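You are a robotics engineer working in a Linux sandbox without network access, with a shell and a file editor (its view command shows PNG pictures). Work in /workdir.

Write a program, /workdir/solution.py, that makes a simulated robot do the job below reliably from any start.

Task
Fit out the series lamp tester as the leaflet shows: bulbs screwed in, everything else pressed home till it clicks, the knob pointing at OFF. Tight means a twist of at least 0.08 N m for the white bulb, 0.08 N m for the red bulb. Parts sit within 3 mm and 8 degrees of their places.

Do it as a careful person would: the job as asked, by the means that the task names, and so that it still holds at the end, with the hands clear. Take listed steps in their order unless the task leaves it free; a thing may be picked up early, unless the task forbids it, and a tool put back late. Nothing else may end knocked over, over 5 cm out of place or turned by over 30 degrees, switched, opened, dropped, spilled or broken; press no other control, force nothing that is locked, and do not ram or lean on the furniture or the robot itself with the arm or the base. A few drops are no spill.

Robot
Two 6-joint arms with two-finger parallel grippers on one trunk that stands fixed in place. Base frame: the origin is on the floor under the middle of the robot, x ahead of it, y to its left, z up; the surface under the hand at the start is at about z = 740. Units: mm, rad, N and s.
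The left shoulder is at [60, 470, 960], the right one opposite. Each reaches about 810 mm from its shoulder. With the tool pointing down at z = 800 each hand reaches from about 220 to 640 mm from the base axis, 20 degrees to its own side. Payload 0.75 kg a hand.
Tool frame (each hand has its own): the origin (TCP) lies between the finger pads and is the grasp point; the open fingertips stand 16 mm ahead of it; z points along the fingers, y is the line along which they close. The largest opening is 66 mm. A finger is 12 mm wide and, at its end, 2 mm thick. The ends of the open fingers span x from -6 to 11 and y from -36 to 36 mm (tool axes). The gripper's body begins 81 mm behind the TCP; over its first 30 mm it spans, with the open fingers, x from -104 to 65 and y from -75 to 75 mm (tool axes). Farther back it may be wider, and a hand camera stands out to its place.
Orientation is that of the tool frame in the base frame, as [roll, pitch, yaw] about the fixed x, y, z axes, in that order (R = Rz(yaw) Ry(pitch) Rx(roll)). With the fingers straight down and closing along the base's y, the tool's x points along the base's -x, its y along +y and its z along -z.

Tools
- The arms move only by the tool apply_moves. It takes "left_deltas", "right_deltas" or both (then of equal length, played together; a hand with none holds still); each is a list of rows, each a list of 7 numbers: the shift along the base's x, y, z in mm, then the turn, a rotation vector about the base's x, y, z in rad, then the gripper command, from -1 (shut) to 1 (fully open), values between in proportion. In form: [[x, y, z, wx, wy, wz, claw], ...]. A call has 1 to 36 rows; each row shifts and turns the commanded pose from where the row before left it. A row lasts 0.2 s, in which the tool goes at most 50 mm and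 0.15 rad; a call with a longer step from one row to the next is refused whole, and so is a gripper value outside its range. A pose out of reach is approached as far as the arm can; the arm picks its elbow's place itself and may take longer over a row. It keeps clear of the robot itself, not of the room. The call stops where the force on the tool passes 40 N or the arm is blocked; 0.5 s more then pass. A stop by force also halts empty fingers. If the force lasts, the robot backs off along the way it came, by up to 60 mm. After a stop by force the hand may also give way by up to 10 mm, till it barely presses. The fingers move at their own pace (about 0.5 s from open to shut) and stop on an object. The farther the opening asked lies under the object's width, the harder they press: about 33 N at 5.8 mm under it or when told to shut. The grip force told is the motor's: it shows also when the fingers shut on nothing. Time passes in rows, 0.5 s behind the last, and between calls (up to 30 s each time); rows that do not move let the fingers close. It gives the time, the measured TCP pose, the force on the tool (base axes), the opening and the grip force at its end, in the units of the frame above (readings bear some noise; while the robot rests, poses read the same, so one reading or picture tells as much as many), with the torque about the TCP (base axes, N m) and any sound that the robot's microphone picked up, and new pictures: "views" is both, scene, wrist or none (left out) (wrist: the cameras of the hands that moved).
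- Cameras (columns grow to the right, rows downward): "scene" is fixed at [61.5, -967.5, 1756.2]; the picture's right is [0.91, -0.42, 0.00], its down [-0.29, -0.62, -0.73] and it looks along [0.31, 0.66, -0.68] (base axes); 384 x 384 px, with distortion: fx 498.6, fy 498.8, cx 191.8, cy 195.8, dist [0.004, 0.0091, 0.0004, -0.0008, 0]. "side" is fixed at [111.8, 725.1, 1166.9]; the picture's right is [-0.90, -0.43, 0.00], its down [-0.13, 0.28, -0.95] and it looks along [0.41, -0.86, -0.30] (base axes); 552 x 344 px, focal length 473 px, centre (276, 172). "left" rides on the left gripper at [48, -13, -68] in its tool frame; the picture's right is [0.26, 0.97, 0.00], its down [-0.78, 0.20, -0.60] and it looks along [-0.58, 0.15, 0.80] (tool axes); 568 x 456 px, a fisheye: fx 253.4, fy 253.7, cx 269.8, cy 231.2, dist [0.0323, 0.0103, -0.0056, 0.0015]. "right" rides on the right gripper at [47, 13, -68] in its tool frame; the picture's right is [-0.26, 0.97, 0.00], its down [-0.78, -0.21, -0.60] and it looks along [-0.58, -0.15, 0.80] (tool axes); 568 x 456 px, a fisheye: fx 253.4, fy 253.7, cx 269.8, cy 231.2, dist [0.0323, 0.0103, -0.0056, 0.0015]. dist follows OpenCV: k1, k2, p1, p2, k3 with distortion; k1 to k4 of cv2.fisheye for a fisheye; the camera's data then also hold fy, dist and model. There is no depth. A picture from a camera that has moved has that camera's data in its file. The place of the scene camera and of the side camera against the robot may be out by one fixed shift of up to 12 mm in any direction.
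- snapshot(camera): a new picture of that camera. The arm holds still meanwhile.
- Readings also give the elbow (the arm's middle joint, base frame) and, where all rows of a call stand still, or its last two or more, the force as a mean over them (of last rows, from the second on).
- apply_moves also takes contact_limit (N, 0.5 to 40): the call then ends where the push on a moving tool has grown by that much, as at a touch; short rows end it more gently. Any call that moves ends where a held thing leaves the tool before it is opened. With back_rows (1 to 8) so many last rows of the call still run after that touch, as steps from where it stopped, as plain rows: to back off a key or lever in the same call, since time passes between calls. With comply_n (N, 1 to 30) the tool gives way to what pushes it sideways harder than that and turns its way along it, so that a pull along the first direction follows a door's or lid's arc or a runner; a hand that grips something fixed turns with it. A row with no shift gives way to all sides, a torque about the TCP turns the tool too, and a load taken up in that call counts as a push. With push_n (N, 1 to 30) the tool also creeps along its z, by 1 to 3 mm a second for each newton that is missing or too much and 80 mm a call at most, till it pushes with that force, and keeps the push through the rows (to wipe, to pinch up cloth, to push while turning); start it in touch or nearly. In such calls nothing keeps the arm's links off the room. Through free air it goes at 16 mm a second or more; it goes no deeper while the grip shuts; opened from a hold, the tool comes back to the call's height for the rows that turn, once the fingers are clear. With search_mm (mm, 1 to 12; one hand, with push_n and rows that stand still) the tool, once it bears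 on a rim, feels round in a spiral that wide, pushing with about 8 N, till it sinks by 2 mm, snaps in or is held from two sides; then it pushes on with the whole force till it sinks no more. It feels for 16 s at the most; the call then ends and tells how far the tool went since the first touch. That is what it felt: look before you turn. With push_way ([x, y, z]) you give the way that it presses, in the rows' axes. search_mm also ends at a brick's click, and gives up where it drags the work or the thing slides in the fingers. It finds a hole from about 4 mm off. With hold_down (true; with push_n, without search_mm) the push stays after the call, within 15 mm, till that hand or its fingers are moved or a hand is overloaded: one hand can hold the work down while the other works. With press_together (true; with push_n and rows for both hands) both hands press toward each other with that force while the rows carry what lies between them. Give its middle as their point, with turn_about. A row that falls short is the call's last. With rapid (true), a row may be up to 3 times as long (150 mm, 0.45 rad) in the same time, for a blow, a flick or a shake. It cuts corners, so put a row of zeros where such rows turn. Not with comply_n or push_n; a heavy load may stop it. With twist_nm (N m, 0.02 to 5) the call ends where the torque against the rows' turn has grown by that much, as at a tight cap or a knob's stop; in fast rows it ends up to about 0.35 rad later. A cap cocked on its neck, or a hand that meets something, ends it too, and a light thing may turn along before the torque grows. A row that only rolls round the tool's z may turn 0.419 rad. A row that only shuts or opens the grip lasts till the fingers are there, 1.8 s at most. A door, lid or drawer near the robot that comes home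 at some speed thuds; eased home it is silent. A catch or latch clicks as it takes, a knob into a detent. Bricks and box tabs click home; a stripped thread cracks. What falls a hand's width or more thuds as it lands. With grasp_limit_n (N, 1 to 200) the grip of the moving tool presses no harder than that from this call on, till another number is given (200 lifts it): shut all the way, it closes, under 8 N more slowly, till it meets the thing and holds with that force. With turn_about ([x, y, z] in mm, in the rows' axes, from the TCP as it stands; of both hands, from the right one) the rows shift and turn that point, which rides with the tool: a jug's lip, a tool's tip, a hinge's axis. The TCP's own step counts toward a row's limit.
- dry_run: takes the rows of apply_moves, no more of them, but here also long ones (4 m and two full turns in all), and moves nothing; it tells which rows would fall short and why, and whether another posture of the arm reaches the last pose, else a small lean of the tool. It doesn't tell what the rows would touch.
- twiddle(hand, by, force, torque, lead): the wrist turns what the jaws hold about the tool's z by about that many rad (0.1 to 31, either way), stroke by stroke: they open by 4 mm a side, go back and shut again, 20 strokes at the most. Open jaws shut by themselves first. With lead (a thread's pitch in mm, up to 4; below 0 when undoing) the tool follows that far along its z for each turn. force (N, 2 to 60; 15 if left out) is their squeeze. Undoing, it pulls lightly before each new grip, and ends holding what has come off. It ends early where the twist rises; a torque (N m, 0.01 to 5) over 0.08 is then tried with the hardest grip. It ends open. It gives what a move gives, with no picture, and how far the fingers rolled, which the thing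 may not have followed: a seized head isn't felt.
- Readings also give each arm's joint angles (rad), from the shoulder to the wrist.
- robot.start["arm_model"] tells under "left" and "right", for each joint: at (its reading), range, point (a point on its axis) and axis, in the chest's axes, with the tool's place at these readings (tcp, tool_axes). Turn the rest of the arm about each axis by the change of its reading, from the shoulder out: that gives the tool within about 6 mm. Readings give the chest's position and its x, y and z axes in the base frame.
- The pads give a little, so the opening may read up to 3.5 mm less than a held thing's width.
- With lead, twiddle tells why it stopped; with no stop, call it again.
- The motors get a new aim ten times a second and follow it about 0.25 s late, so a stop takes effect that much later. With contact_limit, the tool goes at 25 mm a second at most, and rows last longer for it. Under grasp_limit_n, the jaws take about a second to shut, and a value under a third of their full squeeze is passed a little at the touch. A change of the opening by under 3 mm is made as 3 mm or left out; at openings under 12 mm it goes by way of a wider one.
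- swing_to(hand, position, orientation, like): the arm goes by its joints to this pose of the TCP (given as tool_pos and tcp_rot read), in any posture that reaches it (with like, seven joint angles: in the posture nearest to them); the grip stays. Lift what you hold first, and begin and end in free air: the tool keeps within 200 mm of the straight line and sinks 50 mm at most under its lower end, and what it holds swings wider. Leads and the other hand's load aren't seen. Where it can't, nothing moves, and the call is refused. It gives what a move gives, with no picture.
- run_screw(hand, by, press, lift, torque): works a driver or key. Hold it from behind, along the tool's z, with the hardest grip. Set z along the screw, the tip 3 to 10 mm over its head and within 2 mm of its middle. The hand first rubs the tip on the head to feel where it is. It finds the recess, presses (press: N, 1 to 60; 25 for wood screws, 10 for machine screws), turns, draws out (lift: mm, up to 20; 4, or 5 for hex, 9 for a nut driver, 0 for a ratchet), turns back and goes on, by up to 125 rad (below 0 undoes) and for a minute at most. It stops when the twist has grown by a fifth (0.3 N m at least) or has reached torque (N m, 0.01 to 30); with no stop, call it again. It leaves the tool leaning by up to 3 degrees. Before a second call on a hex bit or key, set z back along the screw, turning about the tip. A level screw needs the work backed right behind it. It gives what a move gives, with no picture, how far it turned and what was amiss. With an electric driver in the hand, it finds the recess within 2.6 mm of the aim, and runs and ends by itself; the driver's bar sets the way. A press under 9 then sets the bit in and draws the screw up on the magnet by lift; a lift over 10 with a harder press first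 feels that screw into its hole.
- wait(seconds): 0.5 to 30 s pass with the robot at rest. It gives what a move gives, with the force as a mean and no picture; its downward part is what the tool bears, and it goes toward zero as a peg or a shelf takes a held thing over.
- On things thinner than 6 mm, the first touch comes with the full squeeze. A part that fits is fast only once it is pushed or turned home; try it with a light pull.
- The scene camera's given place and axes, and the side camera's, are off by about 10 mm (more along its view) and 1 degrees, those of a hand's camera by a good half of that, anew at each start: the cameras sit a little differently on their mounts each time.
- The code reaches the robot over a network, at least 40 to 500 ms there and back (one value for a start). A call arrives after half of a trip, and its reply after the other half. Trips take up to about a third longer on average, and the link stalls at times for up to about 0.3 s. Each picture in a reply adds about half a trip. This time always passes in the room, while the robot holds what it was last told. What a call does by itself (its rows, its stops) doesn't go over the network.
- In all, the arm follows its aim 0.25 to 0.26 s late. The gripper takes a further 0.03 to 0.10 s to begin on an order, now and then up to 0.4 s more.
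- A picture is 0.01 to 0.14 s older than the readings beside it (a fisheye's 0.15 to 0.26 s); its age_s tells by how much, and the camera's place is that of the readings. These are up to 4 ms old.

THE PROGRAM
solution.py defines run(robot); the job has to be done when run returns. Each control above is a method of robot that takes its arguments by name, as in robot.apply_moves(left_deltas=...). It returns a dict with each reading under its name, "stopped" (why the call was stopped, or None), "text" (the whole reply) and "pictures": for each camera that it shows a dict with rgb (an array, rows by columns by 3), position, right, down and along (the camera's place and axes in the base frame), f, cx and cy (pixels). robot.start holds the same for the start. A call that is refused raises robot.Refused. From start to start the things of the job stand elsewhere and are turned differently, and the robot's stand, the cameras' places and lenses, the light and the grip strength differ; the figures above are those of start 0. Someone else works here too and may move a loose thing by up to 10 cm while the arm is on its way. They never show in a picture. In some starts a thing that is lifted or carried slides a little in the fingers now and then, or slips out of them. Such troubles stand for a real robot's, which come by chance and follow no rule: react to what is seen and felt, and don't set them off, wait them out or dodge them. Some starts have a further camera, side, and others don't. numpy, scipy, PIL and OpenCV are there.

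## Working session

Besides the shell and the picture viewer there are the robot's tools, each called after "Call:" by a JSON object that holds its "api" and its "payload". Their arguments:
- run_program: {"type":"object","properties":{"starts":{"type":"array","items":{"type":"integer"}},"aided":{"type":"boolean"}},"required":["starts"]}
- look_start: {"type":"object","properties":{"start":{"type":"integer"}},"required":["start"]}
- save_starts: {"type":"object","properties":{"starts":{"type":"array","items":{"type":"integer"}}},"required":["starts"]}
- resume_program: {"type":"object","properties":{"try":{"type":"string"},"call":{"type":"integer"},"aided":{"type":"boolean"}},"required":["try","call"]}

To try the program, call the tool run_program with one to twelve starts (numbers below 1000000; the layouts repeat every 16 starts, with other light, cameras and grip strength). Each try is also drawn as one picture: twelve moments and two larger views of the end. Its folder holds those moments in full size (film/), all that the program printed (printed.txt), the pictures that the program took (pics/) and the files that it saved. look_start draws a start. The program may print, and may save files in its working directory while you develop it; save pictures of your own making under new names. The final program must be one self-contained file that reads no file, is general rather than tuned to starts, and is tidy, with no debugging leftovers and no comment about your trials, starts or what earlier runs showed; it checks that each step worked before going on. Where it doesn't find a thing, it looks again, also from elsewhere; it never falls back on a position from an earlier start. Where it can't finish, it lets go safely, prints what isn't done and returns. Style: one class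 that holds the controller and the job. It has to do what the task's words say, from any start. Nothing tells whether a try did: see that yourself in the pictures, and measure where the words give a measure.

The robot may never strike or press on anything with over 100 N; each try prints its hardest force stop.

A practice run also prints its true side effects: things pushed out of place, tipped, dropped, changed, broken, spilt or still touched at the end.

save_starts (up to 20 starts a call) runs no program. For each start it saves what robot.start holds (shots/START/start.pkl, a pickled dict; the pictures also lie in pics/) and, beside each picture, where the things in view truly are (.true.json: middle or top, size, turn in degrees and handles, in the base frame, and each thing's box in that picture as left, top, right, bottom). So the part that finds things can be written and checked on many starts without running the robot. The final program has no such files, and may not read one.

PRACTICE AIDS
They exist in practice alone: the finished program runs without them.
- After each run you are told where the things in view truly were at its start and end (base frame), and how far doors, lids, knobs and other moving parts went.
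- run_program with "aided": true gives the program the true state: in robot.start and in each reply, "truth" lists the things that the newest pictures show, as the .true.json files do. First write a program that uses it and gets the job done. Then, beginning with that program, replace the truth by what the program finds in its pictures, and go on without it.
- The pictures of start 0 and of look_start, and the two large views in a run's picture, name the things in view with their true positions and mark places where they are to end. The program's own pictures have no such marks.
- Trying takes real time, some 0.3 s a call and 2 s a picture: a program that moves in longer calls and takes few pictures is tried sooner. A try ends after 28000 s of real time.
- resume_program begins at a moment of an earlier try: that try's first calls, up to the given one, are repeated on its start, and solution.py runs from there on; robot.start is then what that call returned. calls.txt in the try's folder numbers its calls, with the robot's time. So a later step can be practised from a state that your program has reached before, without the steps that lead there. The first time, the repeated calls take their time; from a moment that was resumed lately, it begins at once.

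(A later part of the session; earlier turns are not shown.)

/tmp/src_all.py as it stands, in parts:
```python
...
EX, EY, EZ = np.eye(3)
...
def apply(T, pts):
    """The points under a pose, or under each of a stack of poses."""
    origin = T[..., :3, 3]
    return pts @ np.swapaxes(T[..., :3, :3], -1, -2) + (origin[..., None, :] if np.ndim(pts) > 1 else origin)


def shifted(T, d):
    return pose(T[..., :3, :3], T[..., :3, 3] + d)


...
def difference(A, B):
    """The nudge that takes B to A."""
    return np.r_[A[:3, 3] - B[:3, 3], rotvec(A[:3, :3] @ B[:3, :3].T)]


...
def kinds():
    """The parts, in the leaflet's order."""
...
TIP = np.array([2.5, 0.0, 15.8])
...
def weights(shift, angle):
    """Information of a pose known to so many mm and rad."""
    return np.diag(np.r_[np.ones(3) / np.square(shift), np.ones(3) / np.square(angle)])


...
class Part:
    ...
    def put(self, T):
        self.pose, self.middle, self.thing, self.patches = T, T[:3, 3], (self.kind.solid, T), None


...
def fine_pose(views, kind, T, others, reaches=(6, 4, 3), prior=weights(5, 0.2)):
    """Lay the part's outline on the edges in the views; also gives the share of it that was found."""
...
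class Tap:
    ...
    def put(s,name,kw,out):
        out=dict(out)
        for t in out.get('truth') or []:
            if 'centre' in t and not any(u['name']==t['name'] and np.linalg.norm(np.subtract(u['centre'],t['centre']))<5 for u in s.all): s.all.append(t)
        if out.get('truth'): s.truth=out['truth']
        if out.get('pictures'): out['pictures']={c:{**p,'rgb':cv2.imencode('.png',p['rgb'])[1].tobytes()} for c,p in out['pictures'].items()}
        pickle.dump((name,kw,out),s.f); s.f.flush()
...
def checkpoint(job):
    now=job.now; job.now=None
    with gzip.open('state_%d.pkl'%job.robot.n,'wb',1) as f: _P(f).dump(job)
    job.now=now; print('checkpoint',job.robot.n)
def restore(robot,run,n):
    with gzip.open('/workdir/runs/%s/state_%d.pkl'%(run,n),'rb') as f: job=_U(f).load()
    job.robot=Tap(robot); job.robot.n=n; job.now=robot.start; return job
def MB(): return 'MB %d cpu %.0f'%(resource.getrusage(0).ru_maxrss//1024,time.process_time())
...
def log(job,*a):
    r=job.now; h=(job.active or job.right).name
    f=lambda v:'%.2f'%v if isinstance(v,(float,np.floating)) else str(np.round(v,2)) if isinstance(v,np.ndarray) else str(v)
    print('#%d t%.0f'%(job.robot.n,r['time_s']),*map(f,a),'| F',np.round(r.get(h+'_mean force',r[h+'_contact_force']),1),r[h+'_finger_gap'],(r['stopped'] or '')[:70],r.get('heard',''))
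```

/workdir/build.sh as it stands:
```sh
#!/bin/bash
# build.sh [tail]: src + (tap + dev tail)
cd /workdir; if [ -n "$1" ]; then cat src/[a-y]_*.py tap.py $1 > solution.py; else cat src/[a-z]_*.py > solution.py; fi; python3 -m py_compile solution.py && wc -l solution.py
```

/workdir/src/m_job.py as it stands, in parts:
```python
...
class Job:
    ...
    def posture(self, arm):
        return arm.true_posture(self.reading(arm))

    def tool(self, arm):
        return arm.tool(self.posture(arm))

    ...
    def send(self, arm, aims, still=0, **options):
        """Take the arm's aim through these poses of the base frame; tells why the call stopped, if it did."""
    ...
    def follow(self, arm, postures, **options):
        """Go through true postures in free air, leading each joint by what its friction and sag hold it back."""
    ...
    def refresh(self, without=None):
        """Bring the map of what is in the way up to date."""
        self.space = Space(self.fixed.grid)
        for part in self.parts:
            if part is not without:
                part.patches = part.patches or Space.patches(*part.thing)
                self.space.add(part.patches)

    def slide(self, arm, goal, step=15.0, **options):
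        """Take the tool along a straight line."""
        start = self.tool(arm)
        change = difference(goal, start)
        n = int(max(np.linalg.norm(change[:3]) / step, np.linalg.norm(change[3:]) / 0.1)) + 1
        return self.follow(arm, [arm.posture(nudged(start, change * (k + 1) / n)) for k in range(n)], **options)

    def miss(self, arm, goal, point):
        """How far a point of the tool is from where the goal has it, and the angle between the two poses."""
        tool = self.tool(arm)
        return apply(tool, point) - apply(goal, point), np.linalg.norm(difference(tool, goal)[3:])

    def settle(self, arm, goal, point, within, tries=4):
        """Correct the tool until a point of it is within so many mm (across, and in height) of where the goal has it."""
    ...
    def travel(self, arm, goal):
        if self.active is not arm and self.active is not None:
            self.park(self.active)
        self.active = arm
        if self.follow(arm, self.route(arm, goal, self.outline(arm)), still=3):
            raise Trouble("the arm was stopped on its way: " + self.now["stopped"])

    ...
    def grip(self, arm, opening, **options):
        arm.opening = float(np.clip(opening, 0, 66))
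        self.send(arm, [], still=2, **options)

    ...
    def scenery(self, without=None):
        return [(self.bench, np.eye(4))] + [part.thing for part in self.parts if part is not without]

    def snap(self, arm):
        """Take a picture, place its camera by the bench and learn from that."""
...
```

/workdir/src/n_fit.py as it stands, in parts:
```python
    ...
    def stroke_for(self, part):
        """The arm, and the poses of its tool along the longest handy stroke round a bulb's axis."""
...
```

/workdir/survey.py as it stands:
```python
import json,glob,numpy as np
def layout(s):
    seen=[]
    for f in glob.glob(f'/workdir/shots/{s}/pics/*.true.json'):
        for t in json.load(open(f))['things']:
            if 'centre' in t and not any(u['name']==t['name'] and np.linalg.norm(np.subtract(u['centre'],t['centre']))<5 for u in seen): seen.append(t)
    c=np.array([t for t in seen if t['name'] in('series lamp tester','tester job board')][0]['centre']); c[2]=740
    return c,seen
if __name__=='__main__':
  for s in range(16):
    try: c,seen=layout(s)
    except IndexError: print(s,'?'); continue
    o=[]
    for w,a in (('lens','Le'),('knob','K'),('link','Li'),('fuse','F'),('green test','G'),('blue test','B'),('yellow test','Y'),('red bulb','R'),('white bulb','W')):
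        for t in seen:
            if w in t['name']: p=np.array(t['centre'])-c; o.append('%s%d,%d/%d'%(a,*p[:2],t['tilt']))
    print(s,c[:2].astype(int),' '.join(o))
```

```bash
cd /workdir && cat src/m_job.py
```

```text
# ---------------------------------------------------------------- the controller and the job

TABLE_HEIGHT = 740.0
STIFFNESS = np.array([67.0, 236.0, 242.0, 90.0, 94.0, 40.0])
PLATFORM = Solid([Box(115, 0, TABLE_HEIGHT, 835, 200, 1400, BLACK)])
EFFORT = np.array([1.0, 1.0, 1.0, 0.5, 0.5, 0.4])


class Trouble(Exception):
    """A step did not work out."""


def pointing(azimuth, lean, roll=0.0):
    """The tool's axes when it leans from straight down toward an azimuth; with no roll its camera hangs below."""
    return rot_z(azimuth) @ rot_y(np.pi - lean) @ rot_z(roll)


class Job:
    def __init__(self, robot):
        self.robot, self.now = robot, robot.start
        self.left, self.right = self.arms = [Arm(name, robot.start) for name in ("left", "right")]
        self.bench, self.kinds = bench(), kinds()
        self.fixed = self.space = Space()
        self.heaps = Heaps(np.zeros_like(Heaps.X))
        self.parts, self.grips, self.active, self.sounds = [], {}, None, ""

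    # ------------------------------------------------------------ moving

    def reading(self, arm):
        return arm.chain.inverse(read_pose(self.now, arm.name))

    def posture(self, arm):
        return arm.true_posture(self.reading(arm))

    def tool(self, arm):
        return arm.tool(self.posture(arm))

    def gap(self, arm):
        return self.now[arm.name + "_finger_gap"]

    def send(self, arm, aims, still=0, **options):
        """Take the arm's aim through these poses of the base frame; tells why the call stopped, if it did."""
        steps = []
        for T in aims:
            step = difference(T, arm.aim)
            n = int(max(np.linalg.norm(step[:3]) / 48, np.linalg.norm(step[3:]) / 0.145)) + 1
            steps += [step / n] * n
            arm.aim = T
        rows = [[*map(float, step), arm.opening / 33 - 1] for step in steps + [np.zeros(6)] * still]
        for k in range(0, len(rows), 36):
            self.now = self.robot.apply_moves(**{arm.name + "_deltas": rows[k:k + 36]}, **options)
            self.sounds += str(self.now.get("heard", ""))
            if self.now["stopped"]:
                arm.aim, arm.way = read_pose(self.now, arm.name), np.zeros(6)
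                return self.now["stopped"]
        return None

    def brace(self, arm):
        """Reckon the aim from where the arm has come to rest in free air."""
        q = self.reading(arm)
        arm.aim = arm.chain.forward(q + arm.chain.lag(q, arm.way))
        return q

    def follow(self, arm, postures, **options):
        """Go through true postures in free air, leading each joint by what its friction and sag hold it back."""
        if arm.margin(postures[-1]) < -0.12:
            raise Trouble("out of reach")
        last, aims = self.brace(arm), []
        for q in arm.read_posture(np.array(postures)):
            moving = np.abs(q - last) > 0.0012
            arm.way, last = np.where(moving, np.sign(q - last), arm.way), np.where(moving, q, last)
            aims.append(arm.chain.forward(last + arm.chain.lag(last, arm.way)))
        return self.send(arm, aims, **options)

    def bear(self, arm, tools, point, forces, extra=None, **options):
        """Go through poses of the tool, with the soft joints aimed so far on that a point of it presses straight down."""
        aims = []
        for k, (tool, force) in enumerate(zip(tools, forces)):
            q = arm.posture(tool)
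            levers = (apply(tool, point) - apply(arm.tool(q + 1e-4 * np.eye(6)), point))[:, 2] * 10
            arm.way = np.array([0, np.sign(force), 0, 0, 0, 0])
            q = arm.read_posture(q) + (0 if extra is None else extra[k])
            aims.append(arm.chain.forward(q + arm.chain.lag(q, arm.way) + force * levers / STIFFNESS))
        return self.send(arm, aims, **options)

    def route(self, arm, goal, points):
        """Postures from here to the goal, raised at the shoulder as far as it takes to stay clear."""
        start, best = self.posture(arm), (-np.inf, None)
        for lift in (0.0, 0.06, 0.12, 0.2, 0.3, 0.45, 0.6):
            up = np.array([0, -lift, 0, 0, 0, 0])
            corners = [start, start + up, goal + up, goal] if lift else [start, goal]
            path = np.concatenate([self.stride(arm, a, b) for a, b in zip(corners, corners[1:])])
            fine = np.linspace(np.r_[[start], path[:-1]], path, 4, axis=1).reshape(-1, 6)
            clear = self.clearance(arm.tool(fine), points)
            away = np.minimum(*(np.abs(fine - end) @ EFFORT for end in (start, goal)))
            spare = (clear - np.minimum(min(clear[0], clear[-1]) - 2 + 60 * away, 20)).min()
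            if spare >= 0:
                return path
            best = max(best, (spare, path), key=lambda entry: entry[0])
        if best[0] < -10:
            raise Trouble("no free way")
        return best[1]

    @staticmethod
    def stride(arm, a, b):
        T = arm.chain.forward(np.linspace(a, b, 9))
        steps = np.array([difference(B, A) for A, B in zip(T, T[1:])])
        n = 8 * max(np.linalg.norm(steps[:, :3], axis=1).max() / 38, np.linalg.norm(steps[:, 3:], axis=1).max() / 0.13)
        return np.linspace(a, b, int(max(n, np.abs(b - a).max() / 0.2)) + 2)[1:]

    def outline(self, arm):
        """Points on the hand and on what it holds."""
        load = apply(arm.hold, arm.load.kind.skin[::3]) if arm.load else np.zeros((0, 3))
        return np.r_[finger_points(self.gap(arm))[::2], arm.body, load]

    def clearance(self, tools, points):
        return np.minimum(self.space.clearance(tools, points), self.heaps.clearance(tools, points[::2]).mean(0))

    def refresh(self, without=None):
        """Bring the map of what is in the way up to date."""
        self.space = Space(self.fixed.grid)
        for part in self.parts:
            if part is not without:
                part.patches = part.patches or Space.patches(*part.thing)
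                self.space.add(part.patches)

    def slide(self, arm, goal, step=15.0, **options):
        """Take the tool along a straight line."""
        start = self.tool(arm)
        change = difference(goal, start)
        n = int(max(np.linalg.norm(change[:3]) / step, np.linalg.norm(change[3:]) / 0.1)) + 1
        return self.follow(arm, [arm.posture(nudged(start, change * (k + 1) / n)) for k in range(n)], **options)

    def miss(self, arm, goal, point):
        """How far a point of the tool is from where the goal has it, and the angle between the two poses."""
        tool = self.tool(arm)
        return apply(tool, point) - apply(goal, point), np.linalg.norm(difference(tool, goal)[3:])

    def settle(self, arm, goal, point, within, tries=4):
        """Correct the tool until a point of it is within so many mm (across, and in height) of where the goal has it."""
        for _ in range(tries):
            off, angle = self.miss(arm, goal, point)
            if np.hypot(*off[:2]) < within[0] and abs(off[2]) < within[1] and angle < 0.025:
                return True
            self.slide(arm, goal, still=2)
        return False

    def travel(self, arm, goal):
        if self.active is not arm and self.active is not None:
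            self.park(self.active)
        self.active = arm
        if self.follow(arm, self.route(arm, goal, self.outline(arm)), still=3):
            raise Trouble("the arm was stopped on its way: " + self.now["stopped"])

    def park(self, arm):
        self.active = arm
        self.travel(arm, np.array([0.0, -0.35, 1.55, 0.0, 1.5, 0.0]))
        self.active = None

    def grip(self, arm, opening, **options):
        arm.opening = float(np.clip(opening, 0, 66))
        self.send(arm, [], still=2, **options)

    # ------------------------------------------------------------ looking

    def picture(self, arm):
        """A new picture of the resting hand's camera, and the joint readings that go with it."""
        picture = self.robot.snapshot(camera=arm.name)["pictures"][arm.name]
        return picture["rgb"], arm.chain.inverse(camera_pose(picture) @ inv(arm.given_mount))

    def scenery(self, without=None):
        return [(self.bench, np.eye(4))] + [part.thing for part in self.parts if part is not without]

    def snap(self, arm):
        """Take a picture, place its camera by the bench and learn from that."""
        rgb, reading = self.picture(arm)
        camera, doubt = arm.expect(reading)
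        view = View(rgb, arm.lens, camera, arm.fingers(self.gap(arm)), arm.gain)
        if arm.load:
            arm.load.put(camera @ inv(arm.mount) @ arm.hold)
        spread = np.sqrt(np.diag(doubt))
        information, view.found = locate_camera(view, self.scenery(), 1.0 + spread[:3].max(), 0.003 + spread[3:].max())
        if view.found > 0.15:
            arm.learn(reading, view.camera, information)
            arm.gain = white_balance(view, self.scenery(), arm.casts)
        view.camera = arm.camera(reading, arm.state)[0]
        return view

    def viewpoints(self, arm, target, distance):
        """Postures from which the camera sees the target beside the fingers, and the camera's directions from it."""
        azimuth, lean, roll = combinations(around(12), np.radians([8, 22, 36, 50, 64]), around(12))
        R = pointing(azimuth, lean, roll)
        ways = -R @ unit([-0.33, 0.1 * arm.side, 1.0])
        T = pose(R, target + distance * ways - R @ arm.mount[:3, 3])
        q = arm.posture(T)
        ok = np.flatnonzero((arm.margin(q) > 0.1) & (ways[:, 2] > 0.45))
        ok = ok[self.clearance(T[ok], self.outline(arm)) > 20]
        sight = target + ways[ok, None] * np.arange(40, distance, 8.0)[:, None]
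        ok, sight = ok[self.space.distance(sight).min(1) > 6], sight[self.space.distance(sight).min(1) > 6]
        hidden = np.clip(-self.heaps.clearance(pose(p=sight.reshape(-1, 3)), np.zeros((1, 3)))[0].reshape(sight.shape[:2]).min(1) / 20, 0, 1)
        return q[ok], ways[ok], hidden

    def look(self, arm, target, distance, others=(), apart=0.7):
        """A picture of the target, from as far `apart` from the `others` as is handy; None where it is out of sight."""
        q, ways, hidden = self.viewpoints(arm, target, distance)
        if not len(q):
            return None
        cost = 0.12 * np.abs(q - self.posture(arm)) @ EFFORT + 0.3 * (1 - ways[:, 2]) + hidden
        for view in others:
            cost += np.maximum(apart - np.arccos(np.clip(ways @ unit(view.eye - target), -1, 1)), 0)
        self.travel(arm, q[cost.argmin()])
        return self.snap(arm)

    # ------------------------------------------------------------ getting to know the place

    def find_mount(self, arm):
        """Place the hand's camera by the fingers that it sees."""
        for lean, height in ((65, 390), (80, 430), (50, 390)):
            self.travel(arm, arm.chain.inverse(pose(pointing(0, np.radians(lean)), [540, 400 * arm.side, TABLE_HEIGHT + height])))
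            shots = []
            for opening in (12, 36, 66):
                self.grip(arm, opening)
                shots.append((self.picture(arm)[0], self.gap(arm)))
            mount, found = locate_mount(arm.lens, arm.mount, shots)
            if found > 0.3:
                arm.mount, arm.masks = mount, {}
                return
        raise Trouble("the fingers were not made out")

    def find_bench(self, arm):
        """Find the tester from above and tie the arm to it."""
        for x, y in ((440, 80), (440, -20), (400, 220), (480, 120)):
            reach = pose(pointing(-0.5 * arm.side, 0.35, -0.5 * arm.side), [x, y * arm.side, TABLE_HEIGHT + 270])
            self.travel(arm, arm.chain.inverse(reach))
            rgb, reading = self.picture(arm)
            view = View(rgb, arm.lens, arm.chain.forward(reading) @ arm.mount, arm.fingers(self.gap(arm)), arm.gain)
            match, where = plan_view(view, self.bench, TABLE_HEIGHT)
            if match > 0.2:
                view.camera = inv(where) @ view.camera
                locate_camera(view, self.scenery(), 15, 0.05)
                arm.gain = white_balance(view, self.scenery(), [])
                information, found = locate_camera(view, self.scenery(), 5, 0.02)
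                if found > 0.25:
                    arm.anchor(inv(where))
                    arm.learn(reading, view.camera, information)
                    return
        raise Trouble("the tester was not found")

    def calibrate(self, arm):
        """Look at the tester with the wrist turned in many ways."""
        seen, views = [self.posture(arm)], []
        for k in range(6):
            q = self.viewpoints(arm, np.array([-20, 40 * arm.side, PLATE]), (250, 210)[k % 2])[0]
            if len(q):
                novelty = np.linalg.norm((q[:, None] - np.array(seen)) * [3, 2, 2, 1, 1.5, 0.5], axis=-1).min(1)
                seen.append(q[(np.minimum(novelty, 1.0 + 0.2 * k) - 0.15 * np.abs(q - seen[-1]) @ EFFORT).argmax()])
                self.travel(arm, seen[-1])
                views.append(self.snap(arm))
        return views

    def look_round(self, arm, target, distance, count, apart=0.7):
        views = []
        for _ in range(count):
            views += filter(None, [self.look(arm, np.array(target, float), distance, views, apart)])
        return views

    def get_ready(self):
        """Tie both arms to the bench, and look over the table for the parts and for what is in the way."""
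        self.park(self.right)
        clues = []
        for arm in self.arms:
            self.space, self.heaps = Space(), Heaps(np.zeros_like(Heaps.X))
            self.find_mount(arm)
            self.find_bench(arm)
            if arm is self.left:
                self.fixed.add(Space.patches(self.bench, np.eye(4)) + Space.patches(PLATFORM, arm.frames(arm.state)[0]))
            self.space, self.heaps = self.fixed, Heaps.unseen()
            views = self.calibrate(arm)[-1:]
            for x, y in ((-185, 100), (-130, 320), (90, 300)):
                views += self.look_round(arm, (x, y * arm.side, 20), 290, 2)
            clues += [Clues(view, self.bench) for view in views]
            self.park(arm)
        wanted = [kind for kind in self.kinds.values() for _ in kind.sockets]
        self.parts = find_parts(clues, wanted, ((-300, 260), (-520, 520)), self.scenery(), self.fixed)
        self.heaps = Heaps.carved(clues)
        self.refresh()

    # ------------------------------------------------------------ taking and leaving

    def nearer_arms(self, point):
        return sorted(self.arms, key=lambda arm: np.linalg.norm(apply(arm.frames(arm.state)[0], arm.chain.shoulder) - point))

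    def inspect(self, part):
        """Look at a loose part from close by; tells whether it is still there."""
        self.refresh()
        arm, views, clues = self.nearer_arms(part.middle)[0], [], []
        for count in range(4):
            view = self.look(arm, part.middle, 170, views, 1.0) or self.look(arm, part.middle, 240, views, 1.0)
            if view is None:
                return False
            views.append(view)
            clues.append(Clues(view, self.bench))
            for other in self.parts:
                if other is not part:
                    clues[-1].explain(other)
            if count:
                T, sure = size_up(clues, part.kind, part.middle, self.scenery(part), self.fixed)
                if sure > (0.28, 0.18, 0.08)[count - 1]:
                    part.put(T)
                    return True
        return False

    def spare_sites(self, part):
        """Poses in which the part could be set down on the bare table in front of the board."""
        kind, sites = part.kind, []
        others = np.array([other.middle for other in self.parts if other is not part] + [1e3 * EZ])
        for side in (-220, -75, 75, 220):
            x, y = combinations(np.arange(-230, -160, 10), side + np.arange(-70, 71, 10))
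            spots = np.c_[x, y, 0 * x]
            room = np.minimum(np.linalg.norm(spots[:, None] - others, axis=-1).min(1) - 25, self.heaps.clearance(pose(p=spots), np.zeros((1, 3)))[0])
            best = (np.minimum(room, 90) - 0.25 * np.hypot(x + 190, (y - side) / 2)).argmax()
            if room[best] > kind.size + 10:
                for T in kind.stands:
                    sites += list(pose(rot_z(around(1 if len(kind.spins) > 2 and T[2, 2] > 0.9 else 12)), spots[best]) @ T)
        return np.array(sites).reshape(-1, 4, 4)

    def plan(self, part, socket):
        """The next move of a part toward its socket: its cost, the arm, its pose on the part, the jaws' width,
        and the sites to which it may go, the best first."""
        kind = part.kind
        grips = self.grips[kind.name] = self.grips.get(kind.name) or Grips(kind)
        self.refresh(part)
        (start,), (turns,) = site_costs(self.arms, kind, grips, part.pose[None], ROOM_TO_TAKE, self.space, self.heaps)
        (goal,), _ = site_costs(self.arms, kind, grips, shifted(socket, kind.sink / 4 * EZ)[None], ROOM_TO_LEAVE, self.space, self.heaps)
        sites = []
        a, g, costs = first_move(start, np.zeros((0,) + start.shape), goal, grips.drawbacks)
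        if costs.min() > 2.3:
            sites = self.spare_sites(part)
            spare, _ = site_costs(self.arms, kind, grips, sites, ROOM_TO_TAKE, self.space, self.heaps, 3)
            a, g, costs = first_move(start, spare, goal, grips.drawbacks)
        sites = [[*sites, socket][k] for k in np.argsort(costs)[:6] if np.isfinite(costs[k])]
        return costs.min(), self.arms[a], kind.spins[turns[a, g]] @ grips.poses[g], grips.widths[g], sites
```

```bash
cd /workdir && cat src/n_fit.py; cat exp10.py; cat exp11.py; cat dev.py
```

```text
    def pick(self, arm, part, grip, width):
        """Take the part and lift it."""
        tool = part.pose @ grip
        up = unit(EZ - tool[:3, 1] * tool[2, 1])
        arm.opening = min(width + ROOM_TO_TAKE, 66)
        self.refresh()
        self.travel(arm, arm.posture(shifted(tool, 45 * up)))
        view = self.snap(arm)
        T, found = fine_pose([view], part.kind, part.pose, self.scenery(part), prior=weights(0.7, 0.02))
        log(self, "before the grip", difference(T, part.pose), found)  #DBG
        if found < 0.15:
            raise Trouble("it is no longer where it was")
        self.refresh(part)
        tool = T @ grip
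        self.slide(arm, shifted(tool, 20 * up), still=2)
        self.settle(arm, shifted(tool, 20 * up), TIP, (1.5, 4), 2)
        self.slide(arm, tool, 7, still=2)
        self.settle(arm, tool, TIP, (1.5, 1.5))
        log(self, "at the grip", *self.miss(arm, tool, TIP))  #DBG
        self.grip(arm, 0)
        log(self, "gap", self.gap(arm), width)  #DBG
        arm.load, arm.hold, arm.width = part, inv(self.tool(arm)) @ T, width
        self.slide(arm, shifted(self.tool(arm), 45 * up), 12, still=3)
        self.check_load(arm, 2.5)

    def check_load(self, arm, doubt):
        """See how the part lies in the hand."""
        view, part = self.snap(arm), arm.load
        tool = view.camera @ inv(arm.mount)
        axes = np.kron(np.eye(2), tool[:3, :3])
        prior = axes @ weights(np.array([1, 0.5, 1]) * doubt, np.array([0.015, 0.04, 0.015]) * doubt) @ axes.T
        T, found = fine_pose([view], part.kind, tool @ arm.hold, self.scenery(part), (14, 8, 4, 3) if doubt > 1 else (6, 3), prior)
        log(self, "in hand", difference(inv(tool) @ T, arm.hold), found, view.found)  #DBG
        arm.hold = inv(tool) @ T
        part.put(T)
        return view

    def target_for(self, arm, site):
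        """The site in that of its like turns which is the handiest for the part as it is held."""
        kind = arm.load.kind
        tools = shifted(site, kind.sink / 4 * EZ) @ kind.spins @ inv(arm.hold)
        cost = hardship(arm, tools, arm.width, ROOM_TO_LEAVE, self.space, self.heaps)
        if not np.isfinite(cost.min()):
            raise Trouble("it can't be brought there as it is held")
        return site @ kind.spins[cost.argmin()]

    def carrying(self, arm, site, height):
        """The tool's pose that has the held part so high over a site."""
        return shifted(site, height * EZ) @ inv(arm.hold)

    def offset(self, arm, site):
        """Where the held part's foot is, from its place at a site."""
        foot = arm.load.kind.foot * EZ
        return apply(self.tool(arm) @ arm.hold, foot) - apply(site, foot)

    def let_go(self, arm):
        """Open the hand and lift it off."""
        tool = self.tool(arm)
        arm.load.put(tool @ arm.hold)
        for room in (24, 16, 11, ROOM_TO_LEAVE):
            if self.space.clearance(tool[None], *hand_points(arm, arm.width, room))[0] > 1.5:
                break
        self.grip(arm, arm.width + room)
        arm.load = None
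        self.back_off(arm)

    def back_off(self, arm):
        tool = self.tool(arm)
        self.slide(arm, shifted(tool, 45 * unit(EZ - tool[:3, 1] * tool[2, 1])), 12)
        self.refresh()

    def ease(self, arm, point):
        """Stop pressing, and stay."""
        forces = np.r_[self.now[arm.name + "_contact_force"][2] - 10:0:-6, 0]
        self.bear(arm, [self.tool(arm)] * len(forces), point, forces, still=1)

    def set_down(self, arm, site):
        """Put the held part down gently."""
        self.travel(arm, arm.posture(self.carrying(arm, site, 30)))
        self.check_load(arm, 1)
        self.slide(arm, self.carrying(arm, site, 8), still=2)
        point = arm.hold[:3, 3]
        self.brace(arm)
        self.bear(arm, [self.carrying(arm, site, height) for height in (5, 2, 0, -2)], point, [0.1] * 4, still=2)
        log(self, "set down", self.offset(arm, site))  #DBG
        self.ease(arm, point)
        self.let_go(arm)

    def wiggle(self, arm, tool, point, reach):
        """Lead a point that bears lightly on something round a spiral, mostly by the wrist."""
        q, nimble = arm.posture(tool), np.array([0.1, 0, 0, 1, 1, 0])[:, None]
        slopes = (apply(arm.tool(q + 1e-4 * np.eye(6)), point) - apply(tool, point))[:, :2] * 1e4
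        sideways = unit(slopes[0])
        t = np.arange(1, 35)[:, None] / 34
        spiral = 1.6 * np.sin(16 * np.pi * t) * sideways + np.cos(16 * np.pi * t) * sideways[::-1] * [1, -1]
        spiral *= reach * (0.4 + 0.6 * t) * (t < 0.95)
        swing = spiral @ np.linalg.solve(slopes.T @ (nimble * slopes) + 30 * np.eye(2), (nimble * slopes).T)
        self.bear(arm, [tool] * len(t), point, [1] * len(t), swing, still=2)

    def insert(self, arm, site):
        """Feel the held part into the mouth of its socket."""
        kind = arm.load.kind
        self.travel(arm, arm.posture(self.carrying(arm, site, kind.sink + 25)))
        self.check_load(arm, 1)
        self.slide(arm, self.carrying(arm, site, kind.sink + 6), still=3)
        self.check_load(arm, 1)
        foot = apply(arm.hold, kind.foot * EZ)
        self.settle(arm, self.carrying(arm, site, kind.sink + 4), foot, (1.5, 3), 2)
        self.brace(arm)
        way_in = [self.carrying(arm, site, kind.sink - depth) for depth in (-1, 1, 3)]
        self.bear(arm, way_in, foot, [0.1, 0.1, 1], still=2)
        log(self, "touch", self.offset(arm, site))  #DBG
        for reach in (4, 5, 6, None):
            off = self.offset(arm, site)
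            if off[2] < kind.sink - 2.5 and np.hypot(*off[:2]) < 4:
                return
            if reach:
                self.wiggle(arm, way_in[-1], foot, reach)
                log(self, "wiggled", self.offset(arm, site))  #DBG
        raise Trouble("it didn't find its socket")

    def push(self, arm, tool, point, forces):
        """Press straight down, harder and harder; tells whether something clicked."""
        self.sounds, force = "", 0
        for wanted in forces:
            felt = self.now[arm.name + "_contact_force"][2] if force else 4
            last, force = force, min(force + max(wanted - felt, 1), wanted + 4)
            stopped = self.bear(arm, [tool] * 2, point, [(last + force) / 2, force], still=3)
            log(self, "push", wanted, force, *self.miss(arm, tool, point))  #DBG
            if "snap" in self.sounds or stopped:
                break
        self.ease(arm, point)
        return "snap" in self.sounds

    def press_home(self, part, socket):
        """Press a part that stands in its socket home with the shut fingertips; tells whether it clicked."""
        R = pointing(*combinations(around(24), np.radians([0, 10, 20, 30, 38, 46, 54]), around(8)))
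        ends = np.concatenate([finger_corners(0, side)[0] for side in (-1, 1)])
        low = np.exp(-2 * (R[:, 2] @ (ends - TIP).T))
        tips = low @ ends / low.sum(1, keepdims=True)
        tools = pose(R, apply(socket, part.kind.top * EZ) - np.einsum("nij,nj->ni", R, tips))
        self.refresh(part)
        costs = np.array([hardship(arm, tools, 0, 0, self.space, self.heaps, 2) + 0.2 * (arm is not self.active) for arm in self.arms])
        a, k = np.unravel_index((costs + 0.6 * R[:, 2, 2]).argmin(), costs.shape)
        if not np.isfinite(costs[a, k]):
            raise Trouble("it can't be pressed")
        arm, tool, tip = self.arms[a], tools[k], tips[k]
        log(self, "press with", arm.name, R[k, :, 2], costs[a, k], arm.posture(tool))  #DBG
        self.refresh()
        arm.opening = 0.0
        self.travel(arm, arm.posture(shifted(tool, 22 * EZ)))
        self.snap(arm)
        self.slide(arm, shifted(tool, 10 * EZ), still=2)
        self.settle(arm, shifted(tool, 10 * EZ), tip, (1.2, 3), 3)
        self.brace(arm)
        self.bear(arm, [shifted(tool, h * EZ) for h in (7, 4, 1)], tip, [0.1, 0.1, 1], still=1)
        log(self, "tip on", *self.miss(arm, tool, tip))  #DBG
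        clicked = self.push(arm, tool, tip, FORCES)
        self.back_off(arm)
        return clicked

    def stroke_for(self, part):
        """The arm, and the poses of its tool along the longest handy stroke round a bulb's axis."""
        lean, roll, azimuth = combinations(np.radians(np.arange(0, 75, 6)), (0, np.pi), -around(60))
        R = pointing(azimuth, lean, roll)
        tools, best = pose(R, part.middle - R @ [TIP[0], 0, 8]), (-np.inf,)
        self.refresh(part)
        for arm in self.arms:
            costs = hardship(arm, tools, 45, 14, self.space, self.heaps, 2).reshape(-1, 60)
            q = arm.posture(tools).reshape(-1, 60, 6)
            costs[np.abs(q - np.roll(q, -1, 1)).max(-1) > 0.4] = np.inf
            for n in range(4, 32):
                runs = (np.arange(60)[:, None] + np.arange(n)) % 60
                worth = np.log(n) - 2.5 * costs[:, runs].max(-1)
                row, first = np.unravel_index(worth.argmax(), worth.shape)
                best = max(best, (worth.max(), arm, tools[60 * row + runs[first]]), key=lambda entry: entry[0])
        if not np.isfinite(best[0]):
            raise Trouble("it can't be turned")
        return best[1:]
FORCES=(10,14,18,22,26,30,33,36)
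def run(robot):
    job=restore(robot,'012_start0',69); job.sounds=''
    for name,k,near in (('lens',0,None),('knob',0,None),('link',1,(38,-335)),('fuse',1,(70,-300)),('green capacitor',0,None),('yellow capacitor',0,None),('red bulb',0,None)):
      try:
        kind=job.kinds[name]; print('==',name); socket=kind.sockets[k]
        part=[p for p in job.parts if p.kind is kind and (near is None or np.linalg.norm(p.middle[:2]-near)<10)][0]; print(job.inspect(part))
        arm,grip,width,site=job.plan(part,socket); print(arm.name,width,grip[:3,2:].T.ravel(),site is None)
        if site is not None: continue
        job.pick(arm,part,grip,width); site=job.insert(arm,socket); foot=apply(arm.hold,kind.foot*EZ)
        off=job.offset(arm,site); tool=shifted(job.carrying(arm,site,0),off*[1,1,0])
        if 'bulb' in name: checkpoint(job); break
        clicked=job.push(arm,tool,foot,(7,10,14)); log(job,'eased',job.offset(arm,site)); job.let_go(arm); part.put(site)
        if not clicked: print('clicked',job.press_home(part,site))
        job.slide(arm,job.tool(arm),still=3); v=job.snap(arm)
        print([(t['name'],t['centre'],t['yaw'],t['tilt']) for t in job.robot.truth if t['centre'][2]>780 and 'shirt' not in t['name'] and 'leaf' not in t['name']])
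      except Trouble as e:
        print('trouble',e)
        if arm.load: break
    print(MB())
FORCES=(10,14,18,22,26,30,33,36)
def bt(job,name): return [(t['centre'],t['yaw'],t['tilt']) for t in job.robot.truth if t['name']==name]
def run(robot):
    job=restore(robot,'012_start0',69); job.sounds=''; name='red bulb'
    kind=job.kinds[name]; socket=kind.sockets[0]
    part=[p for p in job.parts if p.kind is kind][0]
    for i in range(3):
        print(job.inspect(part))
        cost,arm,grip,width,sites=job.plan(part,socket); print(cost,arm.name,width,grip[:3,2:].T.ravel(),[s[:3,3] for s in sites])
        job.pick(arm,part,grip,width); site=job.target_for(arm,sites[0])
        if sites[0] is socket: break
        job.set_down(arm,site)
    job.insert(arm,site); foot=apply(arm.hold,kind.foot*EZ); checkpoint(job)
    off=job.offset(arm,site); tool=shifted(job.carrying(arm,site,0),off*[1,1,0])
    job.push(arm,tool,foot,(7,)); log(job,'eased',job.offset(arm,site)); job.let_go(arm); job.slide(arm,job.tool(arm),still=3); job.snap(arm); print(bt(job,name),part.middle)
    part.put(shifted(site,(part.middle[2]-site[2,3])*EZ)); checkpoint(job)
    arm,tools=job.stroke_for(part); print(arm.name,len(tools),tools[0][:3,2],arm.posture(tools[[0,-1]]))
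    print(MB())
import glob,pickle,json,sys,os
open('/tmp/src_all.py','w').write(''.join(open(f).read() for f in sorted(glob.glob('/workdir/src/[a-z]_*.py')))+open('/workdir/tap.py').read()); exec(compile(open('/tmp/src_all.py').read(),'/tmp/src_all.py','exec'))
from mon import mon
np.set_printoptions(suppress=True,linewidth=200,precision=2)
def campose(p):
    R=np.c_[p['right'],p['down'],p['along']]; U,_,V=np.linalg.svd(R); return pose(U@V,p['position'])
def toolpose(r,h): return pose(Rotation.from_euler('xyz',r[h+'_tcp_rot']).as_matrix(),r[h+'_tool_pos'])
def snaps(run): return [e for e in pickle.load(open(f'/workdir/runs/{run}/log.pkl','rb')) if e[0]=='snap']
def ortho(pic,T,z,x0,x1,y0,y1,s):
    L=Lens(pic); X,Y=np.meshgrid(np.arange(x1,x0,-1/s),np.arange(y1,y0,-1/s),indexing='ij')
    uv=L.project(apply(inv(T),np.stack([X,Y,X*0+z],-1))).astype(np.float32)
    return cv2.remap(pic['rgb'][...,::-1].copy(),uv[...,0],uv[...,1],cv2.INTER_CUBIC)
def calls(run):
    out=[]
    with open(f'/workdir/runs/{run}/calls.pkl','rb') as f:
        while True:
            try: e=pickle.load(f)
            except (EOFError,pickle.UnpicklingError): return out
            if e[2] and e[2].get('pictures'):
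                for p in e[2]['pictures'].values(): p['rgb']=cv2.imdecode(np.frombuffer(p['rgb'],np.uint8),1)
            out.append(e)
class Done(BaseException): pass
class Replay:
    class Refused(Exception): pass
    def __init__(s,run,stop=10**9):
        s.c=[e for e in calls(run) if e[0]!='note']; s.start=s.c[0][2]; s.n=0; s.stop=stop
    def note(s,*a): pass
    def __getattr__(s,name):
        def call(**kw):
            s.n+=1
            if s.n>=min(len(s.c),s.stop): raise Done()
            assert s.c[s.n][0]==name,(s.n,name,s.c[s.n][0]); return s.c[s.n][2]
        return call
def loadviews(run):
    lens={h:Lens(p) for h,p in calls1(run)['pictures'].items() if h in('left','right')}; V=[]
    for h,png,cam,f,gain,found in pickle.load(open(f'/workdir/runs/{run}/views.pkl','rb')):
        v=View(cv2.imdecode(np.frombuffer(png,np.uint8),1),lens[h],cam,np.unpackbits(f).reshape(456,568),gain); v.hand=h; v.found=found; V.append(v)
    return V
def calls1(run):
    e=pickle.load(open(f'/workdir/runs/{run}/calls.pkl','rb'))[2]
    for p in e['pictures'].values(): p['rgb']=cv2.imdecode(np.frombuffer(p['rgb'],np.uint8),1)
    return e
def draw(v,things,s=1,box=None,only=None):
    im=cv2.resize(np.clip(v.image/64,0,255).astype(np.uint8)[...,::-1],None,fx=s,fy=s,interpolation=cv2.INTER_CUBIC)
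    for k in (range(len(things)) if only is None else only):
        e=v.edges([things[k]]+things[:k]+things[k+1:],2,3.0 if s<3 else 2.0)
        for u in e.uv: cv2.circle(im,tuple(int(round((c+.5)*s-.5)) for c in u),0 if s<3 else 1,(255,0,255),-1)
    if box is not None:
        c,r=box; u,w=v.project(np.array(c,float)); im=cv2.getRectSubPix(im,(2*r*s,2*r*s),((u+.5)*s,(w+.5)*s))
    return im
```

```bash
cd /workdir && cat runs/016_start0/printed.txt; ls runs/016_start0; ls runs/016_start0/pics | tail -3; tail -8 runs/016_start0/calls.txt; python3 survey.py | cut -c1-400 | head -40
```

```text
True
2.6797774443775415 left 45 [-0.87  0.    0.5   7.31 -0.   -1.33] [array([-190.  ,   25.  ,   22.38]), array([-190.  ,   25.  ,   22.38]), array([-190.  ,   25.  ,   22.38]), array([-190.  ,  -75.  ,   22.38]), array([-190.  ,   25.  ,   22.38]), array([-230.  ,  290.  ,   22.38])]
#77 t152 before the grip [-0.29  0.05 -0.49  0.01  0.01 -0.  ] 0.39 | F [-0.5 -0.   1.2] 57.8  
#81 t158 at the grip [-0.12  1.23 -1.15] 0.00 | F [-7.4  1.8  1.8] 57.8  
#82 t159 gap 42.50 45 | F [-7.8  1.9  1.8] 42.5  
#84 t161 in hand [ 0.62 -0.16 -0.9  -0.01  0.02 -0.01] 0.33 0.28 | F [ 2.4 -0.6 -2.7] 42.5  
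#86 t166 in hand [-0.59  0.11 -0.1  -0.   -0.02 -0.  ] 0.23 0.40 | F [0.4 0.  1. ] 42.5  
#88 t169 set down [ 0.68 -0.39  0.16] | F [-1.   1.8  3.4] 42.5  
True
1.2316107074916363 right 45 [-0.35 -0.61 -0.71  3.36  5.82  3.18] [array([ 52. ,  40. , 114.8])]
#98 t194 before the grip [-0.32  0.52 -0.02 -0.01 -0.   -0.01] 0.64 | F [0.3 0.8 1.8] 57.8  
#101 t199 at the grip [0.32 0.06 0.69] 0.00 | F [-0.7 -0.8  1.7] 57.8  
#102 t200 gap 42.20 45 | F [-1.5 -2.   2.3] 42.2  
#104 t202 in hand [-1.52  0.32  0.69  0.    0.    0.  ] 0.74 0.50 | F [-0.2  0.3 -3.1] 42.2  
#106 t208 in hand [ 0.23  0.13  0.13 -0.    0.   -0.  ] 0.68 0.54 | F [-2.6 -2.8  0.8] 42.2  
#108 t210 in hand [-0.04 -0.01  0.11 -0.   -0.   -0.  ] 0.68 0.58 | F [0.3 0.1 1.6] 42.2  
#109 t212 touch [-0.43  1.33  6.83] | F [0.9 0.3 1.1] 42.2  
checkpoint 109
#110 t214 push 7 3 [-0.37 -0.39  0.7 ] 0.00 | F [-7.9 -7.3  6.7] 42.2  
#111 t215 eased [-1.07  0.87  0.93] | F [-3.9 -5.   1.5] 42.2  
[([612.0, -25.0, 842.0], -151.0, 0)] [ 51.25  40.95 115.73]
checkpoint 115
right 12 [ 0.23  0.71 -0.67] [[ 0.54  1.04  0.73  0.75  0.82 -1.09]
 [ 0.82  1.04  0.74 -0.74  0.81  1.09]]
MB 190 cpu 3
calls.pkl
calls.txt
film
film.png
pics
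printed.txt
solution.py
state_109.pkl
state_115.pkl
136_right.png
143_right.json
143_right.png
108 210.3 s snapshot
109 212.0 s apply_moves
110 213.8 s apply_moves
111 214.8 s apply_moves
112 216.0 s apply_moves
113 217.4 s apply_moves
114 218.8 s apply_moves
115 218.9 s snapshot
0 [560 -65] Le-34,-373/0 K-59,-294/0 Li65,-245/0 Li-116,-366/113 Li38,-342/90 F110,-372/103 F70,-300/0 G-171,196/90 B-145,131/101 Y-84,251/90 R114,306/78 W30,284/78
1 [510  85] Le-90,-305/0 K-88,-349/0 Li-41,-272/90 Li7,-325/90 Li143,-242/90 F78,-360/90 F65,-266/90 G-1,353/89 B-182,268/90 Y-148,143/90 R219,379/78 W211,262/78
2 [510 -65] Le16,-390/180 K-70,-373/21 Li96,-364/116 Li-152,-354/90 Li-140,-289/77 F141,-286/87 F32,-303/100 G-220,327/90 B-3,225/90 Y-182,152/90 R103,332/78 W171,219/78
3 ?
4 [560  35] Le-85,-331/0 K-13,-350/0 Li81,-307/0 Li-72,-379/90 Li-127,-303/90 F120,-262/90 F151,-323/64 G-143,350/102 B-68,263/90 Y-194,206/90 R30,334/78 W35,267/78
5 [510 -65] Le-64,-314/0 K-60,-371/23 Li51,-260/90 Li-133,-273/93 Li-38,-282/90 F92,-360/90 F-115,-334/90 G-166,170/90 B-238,359/90 Y-166,232/90 R36,297/78 W75,225/0
6 [560 -15] Le-100,-272/0 K11,-264/0 Li-32,-259/90 Li155,-326/90 Li-100,-352/90 F145,-231/51 F36,-336/90 G-134,389/90 B-176,238/90 Y-199,144/90 R128,347/65 W71,263/77
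7 [560 -15] Le136,-345/0 K-59,-303/0 Li-33,-265/90 Li-134,-297/99 Li-117,-350/90 F57,-347/90 F111,-256/90 G-19,218/90 B-154,152/90 Y-73,435/90 R41,328/78 W75,225/0
8 [560 -15] Le-124,-253/0 K-135,-324/25 Li-48,-346/90 Li151,-306/90 Li121,-365/119 F13,-246/90 F-67,-271/90 G-177,143/90 B-173,217/90 Y-115,247/90 R139,254/90 W49,275/79
9 [560 -15] Le65,-347/0 K-33,-351/0 Li-129,-246/90 Li-70,-294/90 Li-94,-377/86 F38,-264/90 F123,-293/90 G-219,74/90 B-269,221/90 Y-203,344/90 R75,305/0 W163,298/78
10 [510 -65] Le30,-281/0 K-25,-305/0 Li-148,-272/90 Li4,-226/5 Li-100,-225/0 F-49,-363/114 F68,-369/93 G-173,306/90 B-151,192/90 Y-42,239/90 R75,305/0 W180,205/78
11 [560  85] Le78,-371/0 K23,-333/0 Li-107,-342/90 Li95,-331/90 Li-115,-267/90 F70,-225/0 F-87,-250/99 G-236,397/90 B-74,245/90 Y-192,363/90 R189,217/78 W14,247/78
12 [510 135] Le120,-313/0 K-25,-305/0 Li14,-255/90 Li125,-367/99 Li-121,-262/90 F-92,-371/104 F69,-343/90 G-233,267/90 B-159,287/90 Y-150,372/90 R11,317/78 W75,225/0
13 [510  85] Le-83,-332/0 K-33,-351/0 Li49,-262/90 Li24,-337/90 Li-25,-261/90 F137,-243/96 F-115,-261/90 G-109,327/90 B-79,252/90 Y-194,130/90 R105,276/78 W75,225/0
14 [510 135] Le-122,-336/0 K-10,-348/0 Li12,-277/90 Li-72,-314/90 Li-134,-280/100 F-75,-222/38 F123,-376/86 G-106,248/90 B-156,272/90 Y-187,142/90 R23,333/78 W57,262/78
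15 [510 -65] Le75,-265/0 K-94,-284/0 Li-53,-366/95 Li-146,-236/81 Li-1,-263/90 F156,-231/180 F17,-349/90 G-178,307/90 B-143,207/78 Y-195,200/90 R34,286/78 W75,225/0
```

View /workdir/start0/pics/000_scene.png

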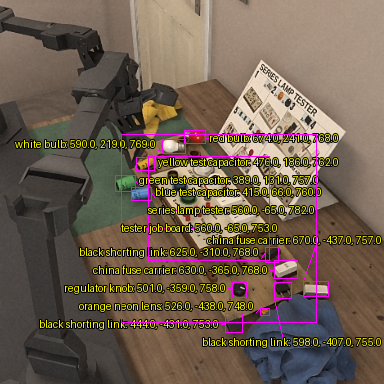

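```bash
cd /workdir && cat > exp12.py <<'EOF'
FORCES=(10,14,18,22,26,30,33,36)
def bt(job,name): return [(t['centre'],t['yaw'],t['tilt']) for t in job.robot.truth if t['name']==name or t['name']=='series lamp tester']
def run(robot):
    job=restore(robot,'016_start0',115); job.sounds=''; name='red bulb'
    kind=job.kinds[name]; socket=kind.sockets[0]
    part=[p for p in job.parts if p.kind is kind][0]
    arm,tools=job.stroke_for(part)
    arm.opening=60
    job.refresh()
    job.travel(arm,arm.posture(shifted(tools[0],40*EZ)))
    job.slide(arm,tools[0],still=2)
    c=np.array([TIP[0],0,8.0]); dz=0
    for i in range(14):
        T=shifted(tools,dz*EZ)
        job.settle(arm,T[0],c,(1.5,1.5),2)
        job.grip(arm,0,grasp_limit_n=10); job.send(arm,[],still=4)
        log(job,'gripped',*job.miss(arm,T[0],c),job.now[arm.name+'_gripper_force'],np.array(job.now[arm.name+'_ft_torque']))
        t0=job.tool(arm)
        stop=job.follow(arm,arm.posture(T[1:]),still=2,twist_nm=0.2)
        log(job,'turned',np.degrees(difference(job.tool(arm),t0)[3:]),job.miss(arm,T[-1],c)[0],np.array(job.now[arm.name+'_ft_torque']))
        job.grip(arm,58); 
        job.follow(arm,arm.posture(T[::-2]),still=0) ; job.follow(arm,arm.posture(T[:1]),still=3)
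        v=job.snap(arm); P,found=fine_pose([v],kind,part.pose,job.scenery(part),prior=weights(np.array([1,1,3]),0.02)); part.put(P); dz=P[2,3]-apply(tools[0],c)[2]
        print(bt(job,name),P[:3,3],round(found,2))
    checkpoint(job)
    print(MB())
EOF
./build.sh exp12.py
```

```text
1882 solution.py
```

Call:
{"api": "resume_program", "payload": {"try": "016_start0", "call": 115, "aided": true}}

```text
start 0: the program ran to its end; ended at 414 s after 106 calls; force stops 0; side effects: none; picture: runs/017_start0/film.png
truly, at the start (base frame, mm): white bulb middle [590.0, 219.0, 769.0], turned 25.0 degrees; red bulb middle [674.0, 241.0, 768.0], turned 176.0 degrees; china fuse carrier middle [670.0, -437.0, 757.0], turned -90.0 degrees; china fuse carrier middle [630.0, -365.0, 768.0], turned -90.0 degrees; yellow test capacitor middle [476.0, 186.0, 762.0], turned -76.0 degrees; blue test capacitor middle [415.0, 66.0, 760.0], turned 128.0 degrees; green test capacitor middle [389.0, 131.0, 757.0], turned 4.0 degrees; black shorting link middle [625.0, -310.0, 768.0], turned 12.0 degrees; black shorting link middle [444.0, -431.0, 753.0], turned -1.0 degrees; black shorting link middle [598.0, -407.0, 755.0], turned 175.0 degrees; regulator knob middle [501.0, -359.0, 758.0], turned -144.0 degrees; orange neon lens middle [526.0, -438.0, 748.0], turned 96.0 degrees; series lamp tester middle [560.0, -65.0, 782.0], turned -90.0 degrees; tester job board middle [560.0, -65.0, 753.0], turned -90.0 degrees
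truly, at the end (base frame, mm): white bulb middle [590.0, 219.0, 769.0], turned 25.0 degrees; red bulb middle [612.0, -25.0, 833.0], turned 3.0 degrees; china fuse carrier middle [670.0, -437.0, 757.0], turned -90.0 degrees; china fuse carrier middle [630.0, -365.0, 768.0], turned -90.0 degrees; yellow test capacitor middle [476.0, 185.0, 762.0], turned -76.0 degrees; blue test capacitor middle [414.0, 66.0, 760.0], turned 127.0 degrees; green test capacitor middle [389.0, 131.0, 757.0], turned 4.0 degrees; black shorting link middle [625.0, -310.0, 768.0], turned 12.0 degrees; black shorting link middle [444.0, -432.0, 753.0], turned 0.0 degrees; black shorting link middle [597.0, -407.0, 755.0], turned 175.0 degrees; regulator knob middle [501.0, -359.0, 758.0], turned -144.0 degrees; orange neon lens middle [526.0, -438.0, 748.0], turned 96.0 degrees; series lamp tester middle [560.0, -65.0, 782.0], turned -90.0 degrees; tester job board middle [560.0, -65.0, 753.0], turned -90.0 degrees; tester leaflet middle [836.0, 9.0, 873.0], turned -91.0 degrees
  
[([612.0, -25.0, 838.0], 175.0, 0), ([560.0, -65.0, 782.0], -90.0, 0)] [ 52.41  40.96 111.99] 0.62
#165 t312 gripped [0.07 0.63 2.25] 0.01 7.90 [-0.08 -0.13 -0.05] | F [-3.  -1.1  0.2] 42.8  
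#166 t315 turned [  0.83   1.32 -66.89] [0.19 0.1  1.27] [0.27 0.1  0.06] | F [-2.7 -4.3  1.6] 42.8  
[([612.0, -25.0, 838.0], 108.0, 0), ([560.0, -65.0, 782.0], -90.0, 0)] [ 52.38  40.85 111.28] 0.62
#172 t325 gripped [0.02 0.77 1.25] 0.00 7.30 [ 0.04  0.03 -0.06] | F [-3.7 -1.9  1.2] 43.5  
#173 t328 turned [  0.71   0.32 -66.5 ] [0.16 0.58 0.32] [0.26 0.04 0.07] | F [-2.9 -4.   1.2] 43.5  
[([612.0, -25.0, 837.0], 42.0, 0), ([560.0, -65.0, 782.0], -90.0, 0)] [ 52.46  40.82 110.89] 0.63
#179 t338 gripped [ 0.    0.57 -0.92] 0.00 6.70 [-0.01  0.03 -0.01] | F [-2.6 -1.5  2. ] 43.9  
#180 t341 turned [  0.18   0.37 -66.27] [-0.14  0.45 -1.04] [0.28 0.   0.11] | F [-2.4 -3.6 -0.2] 43.5  
[([612.0, -25.0, 836.0], -27.0, 0), ([560.0, -65.0, 782.0], -90.0, 0)] [ 52.4   40.99 109.81] 0.63
#186 t351 gripped [0.22 1.82 1.41] 0.01 7.80 [-0.03  0.08  0.01] | F [ 0.5 -0.1  1.6] 42.8  
#187 t354 turned [  0.6    0.63 -66.6 ] [0.35 0.61 1.94] [0.28 0.02 0.07] | F [-3.4 -4.7  1.5] 42.8  
[([612.0, -25.0, 836.0], -95.0, 0), ([560.0, -65.0, 782.0], -90.0, 0)] [ 52.45  41.03 109.13] 0.64
#195 t366 gripped [-0.43 -0.33  1.36] 0.00 9.30 [-0.02 -0.06 -0.03] | F [ 2.7  2.6 -0.2] 42.8  
#196 t370 turned [  0.76   0.27 -66.57] [0.09 0.45 0.43] [0.16 0.04 0.06] | F [-6.1 -6.6  1.4] 42.5  
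[([612.0, -25.0, 835.0], -161.0, 0), ([560.0, -65.0, 782.0], -90.0, 0)] [ 52.44  41.24 108.56] 0.63
#202 t379 gripped [0.74 1.57 1.53] 0.01 9.00 [-0.03 -0.11  0.01] | F [-2.1 -1.1  2. ] 43.2  
#203 t382 turned [  0.52   0.64 -66.64] [-0.08  0.25  1.09] [0.18 0.   0.05] | F [-2.3 -3.6  0.9] 42.8  
[([612.0, -25.0, 834.0], 136.0, 0), ([560.0, -65.0, 782.0], -90.0, 0)] [ 52.47  40.78 108.25] 0.65
#209 t391 gripped [-0.07  0.57  0.45] 0.01 8.40 [ 0.04  0.09 -0.05] | F [-8.7 -5.1  1.4] 43.9  
#210 t396 turned [  0.94   0.05 -66.94] [-0.34  0.48 -0.26] [0.24 0.04 0.11] | F [-3.1 -4.4  0.3] 43.5  
[([612.0, -25.0, 834.0], 70.0, 0), ([560.0, -65.0, 782.0], -90.0, 0)] [ 52.4   41.1  107.39] 0.62
#216 t404 gripped [0.32 0.61 0.74] 0.01 8.60 [-0.01  0.09  0.11] | F [-2.9 -1.9  2.2] 43.9  
#217 t408 turned [  0.6    0.36 -66.72] [-0.16  0.45  0.92] [0.3  0.02 0.12] | F [-2.5 -3.7  0.1] 43.9  
[([612.0, -25.0, 833.0], 3.0, 0), ([560.0, -65.0, 782.0], -90.0, 0)] [ 52.56  41.06 106.58] 0.63
checkpoint 221
MB 190 cpu 2
```

```bash
cd /workdir && sed -i "s/'016_start0',115/'017_start0',221/; s/range(14)/range(9)/" exp12.py && ./build.sh exp12.py
```

```text
1882 solution.py
```

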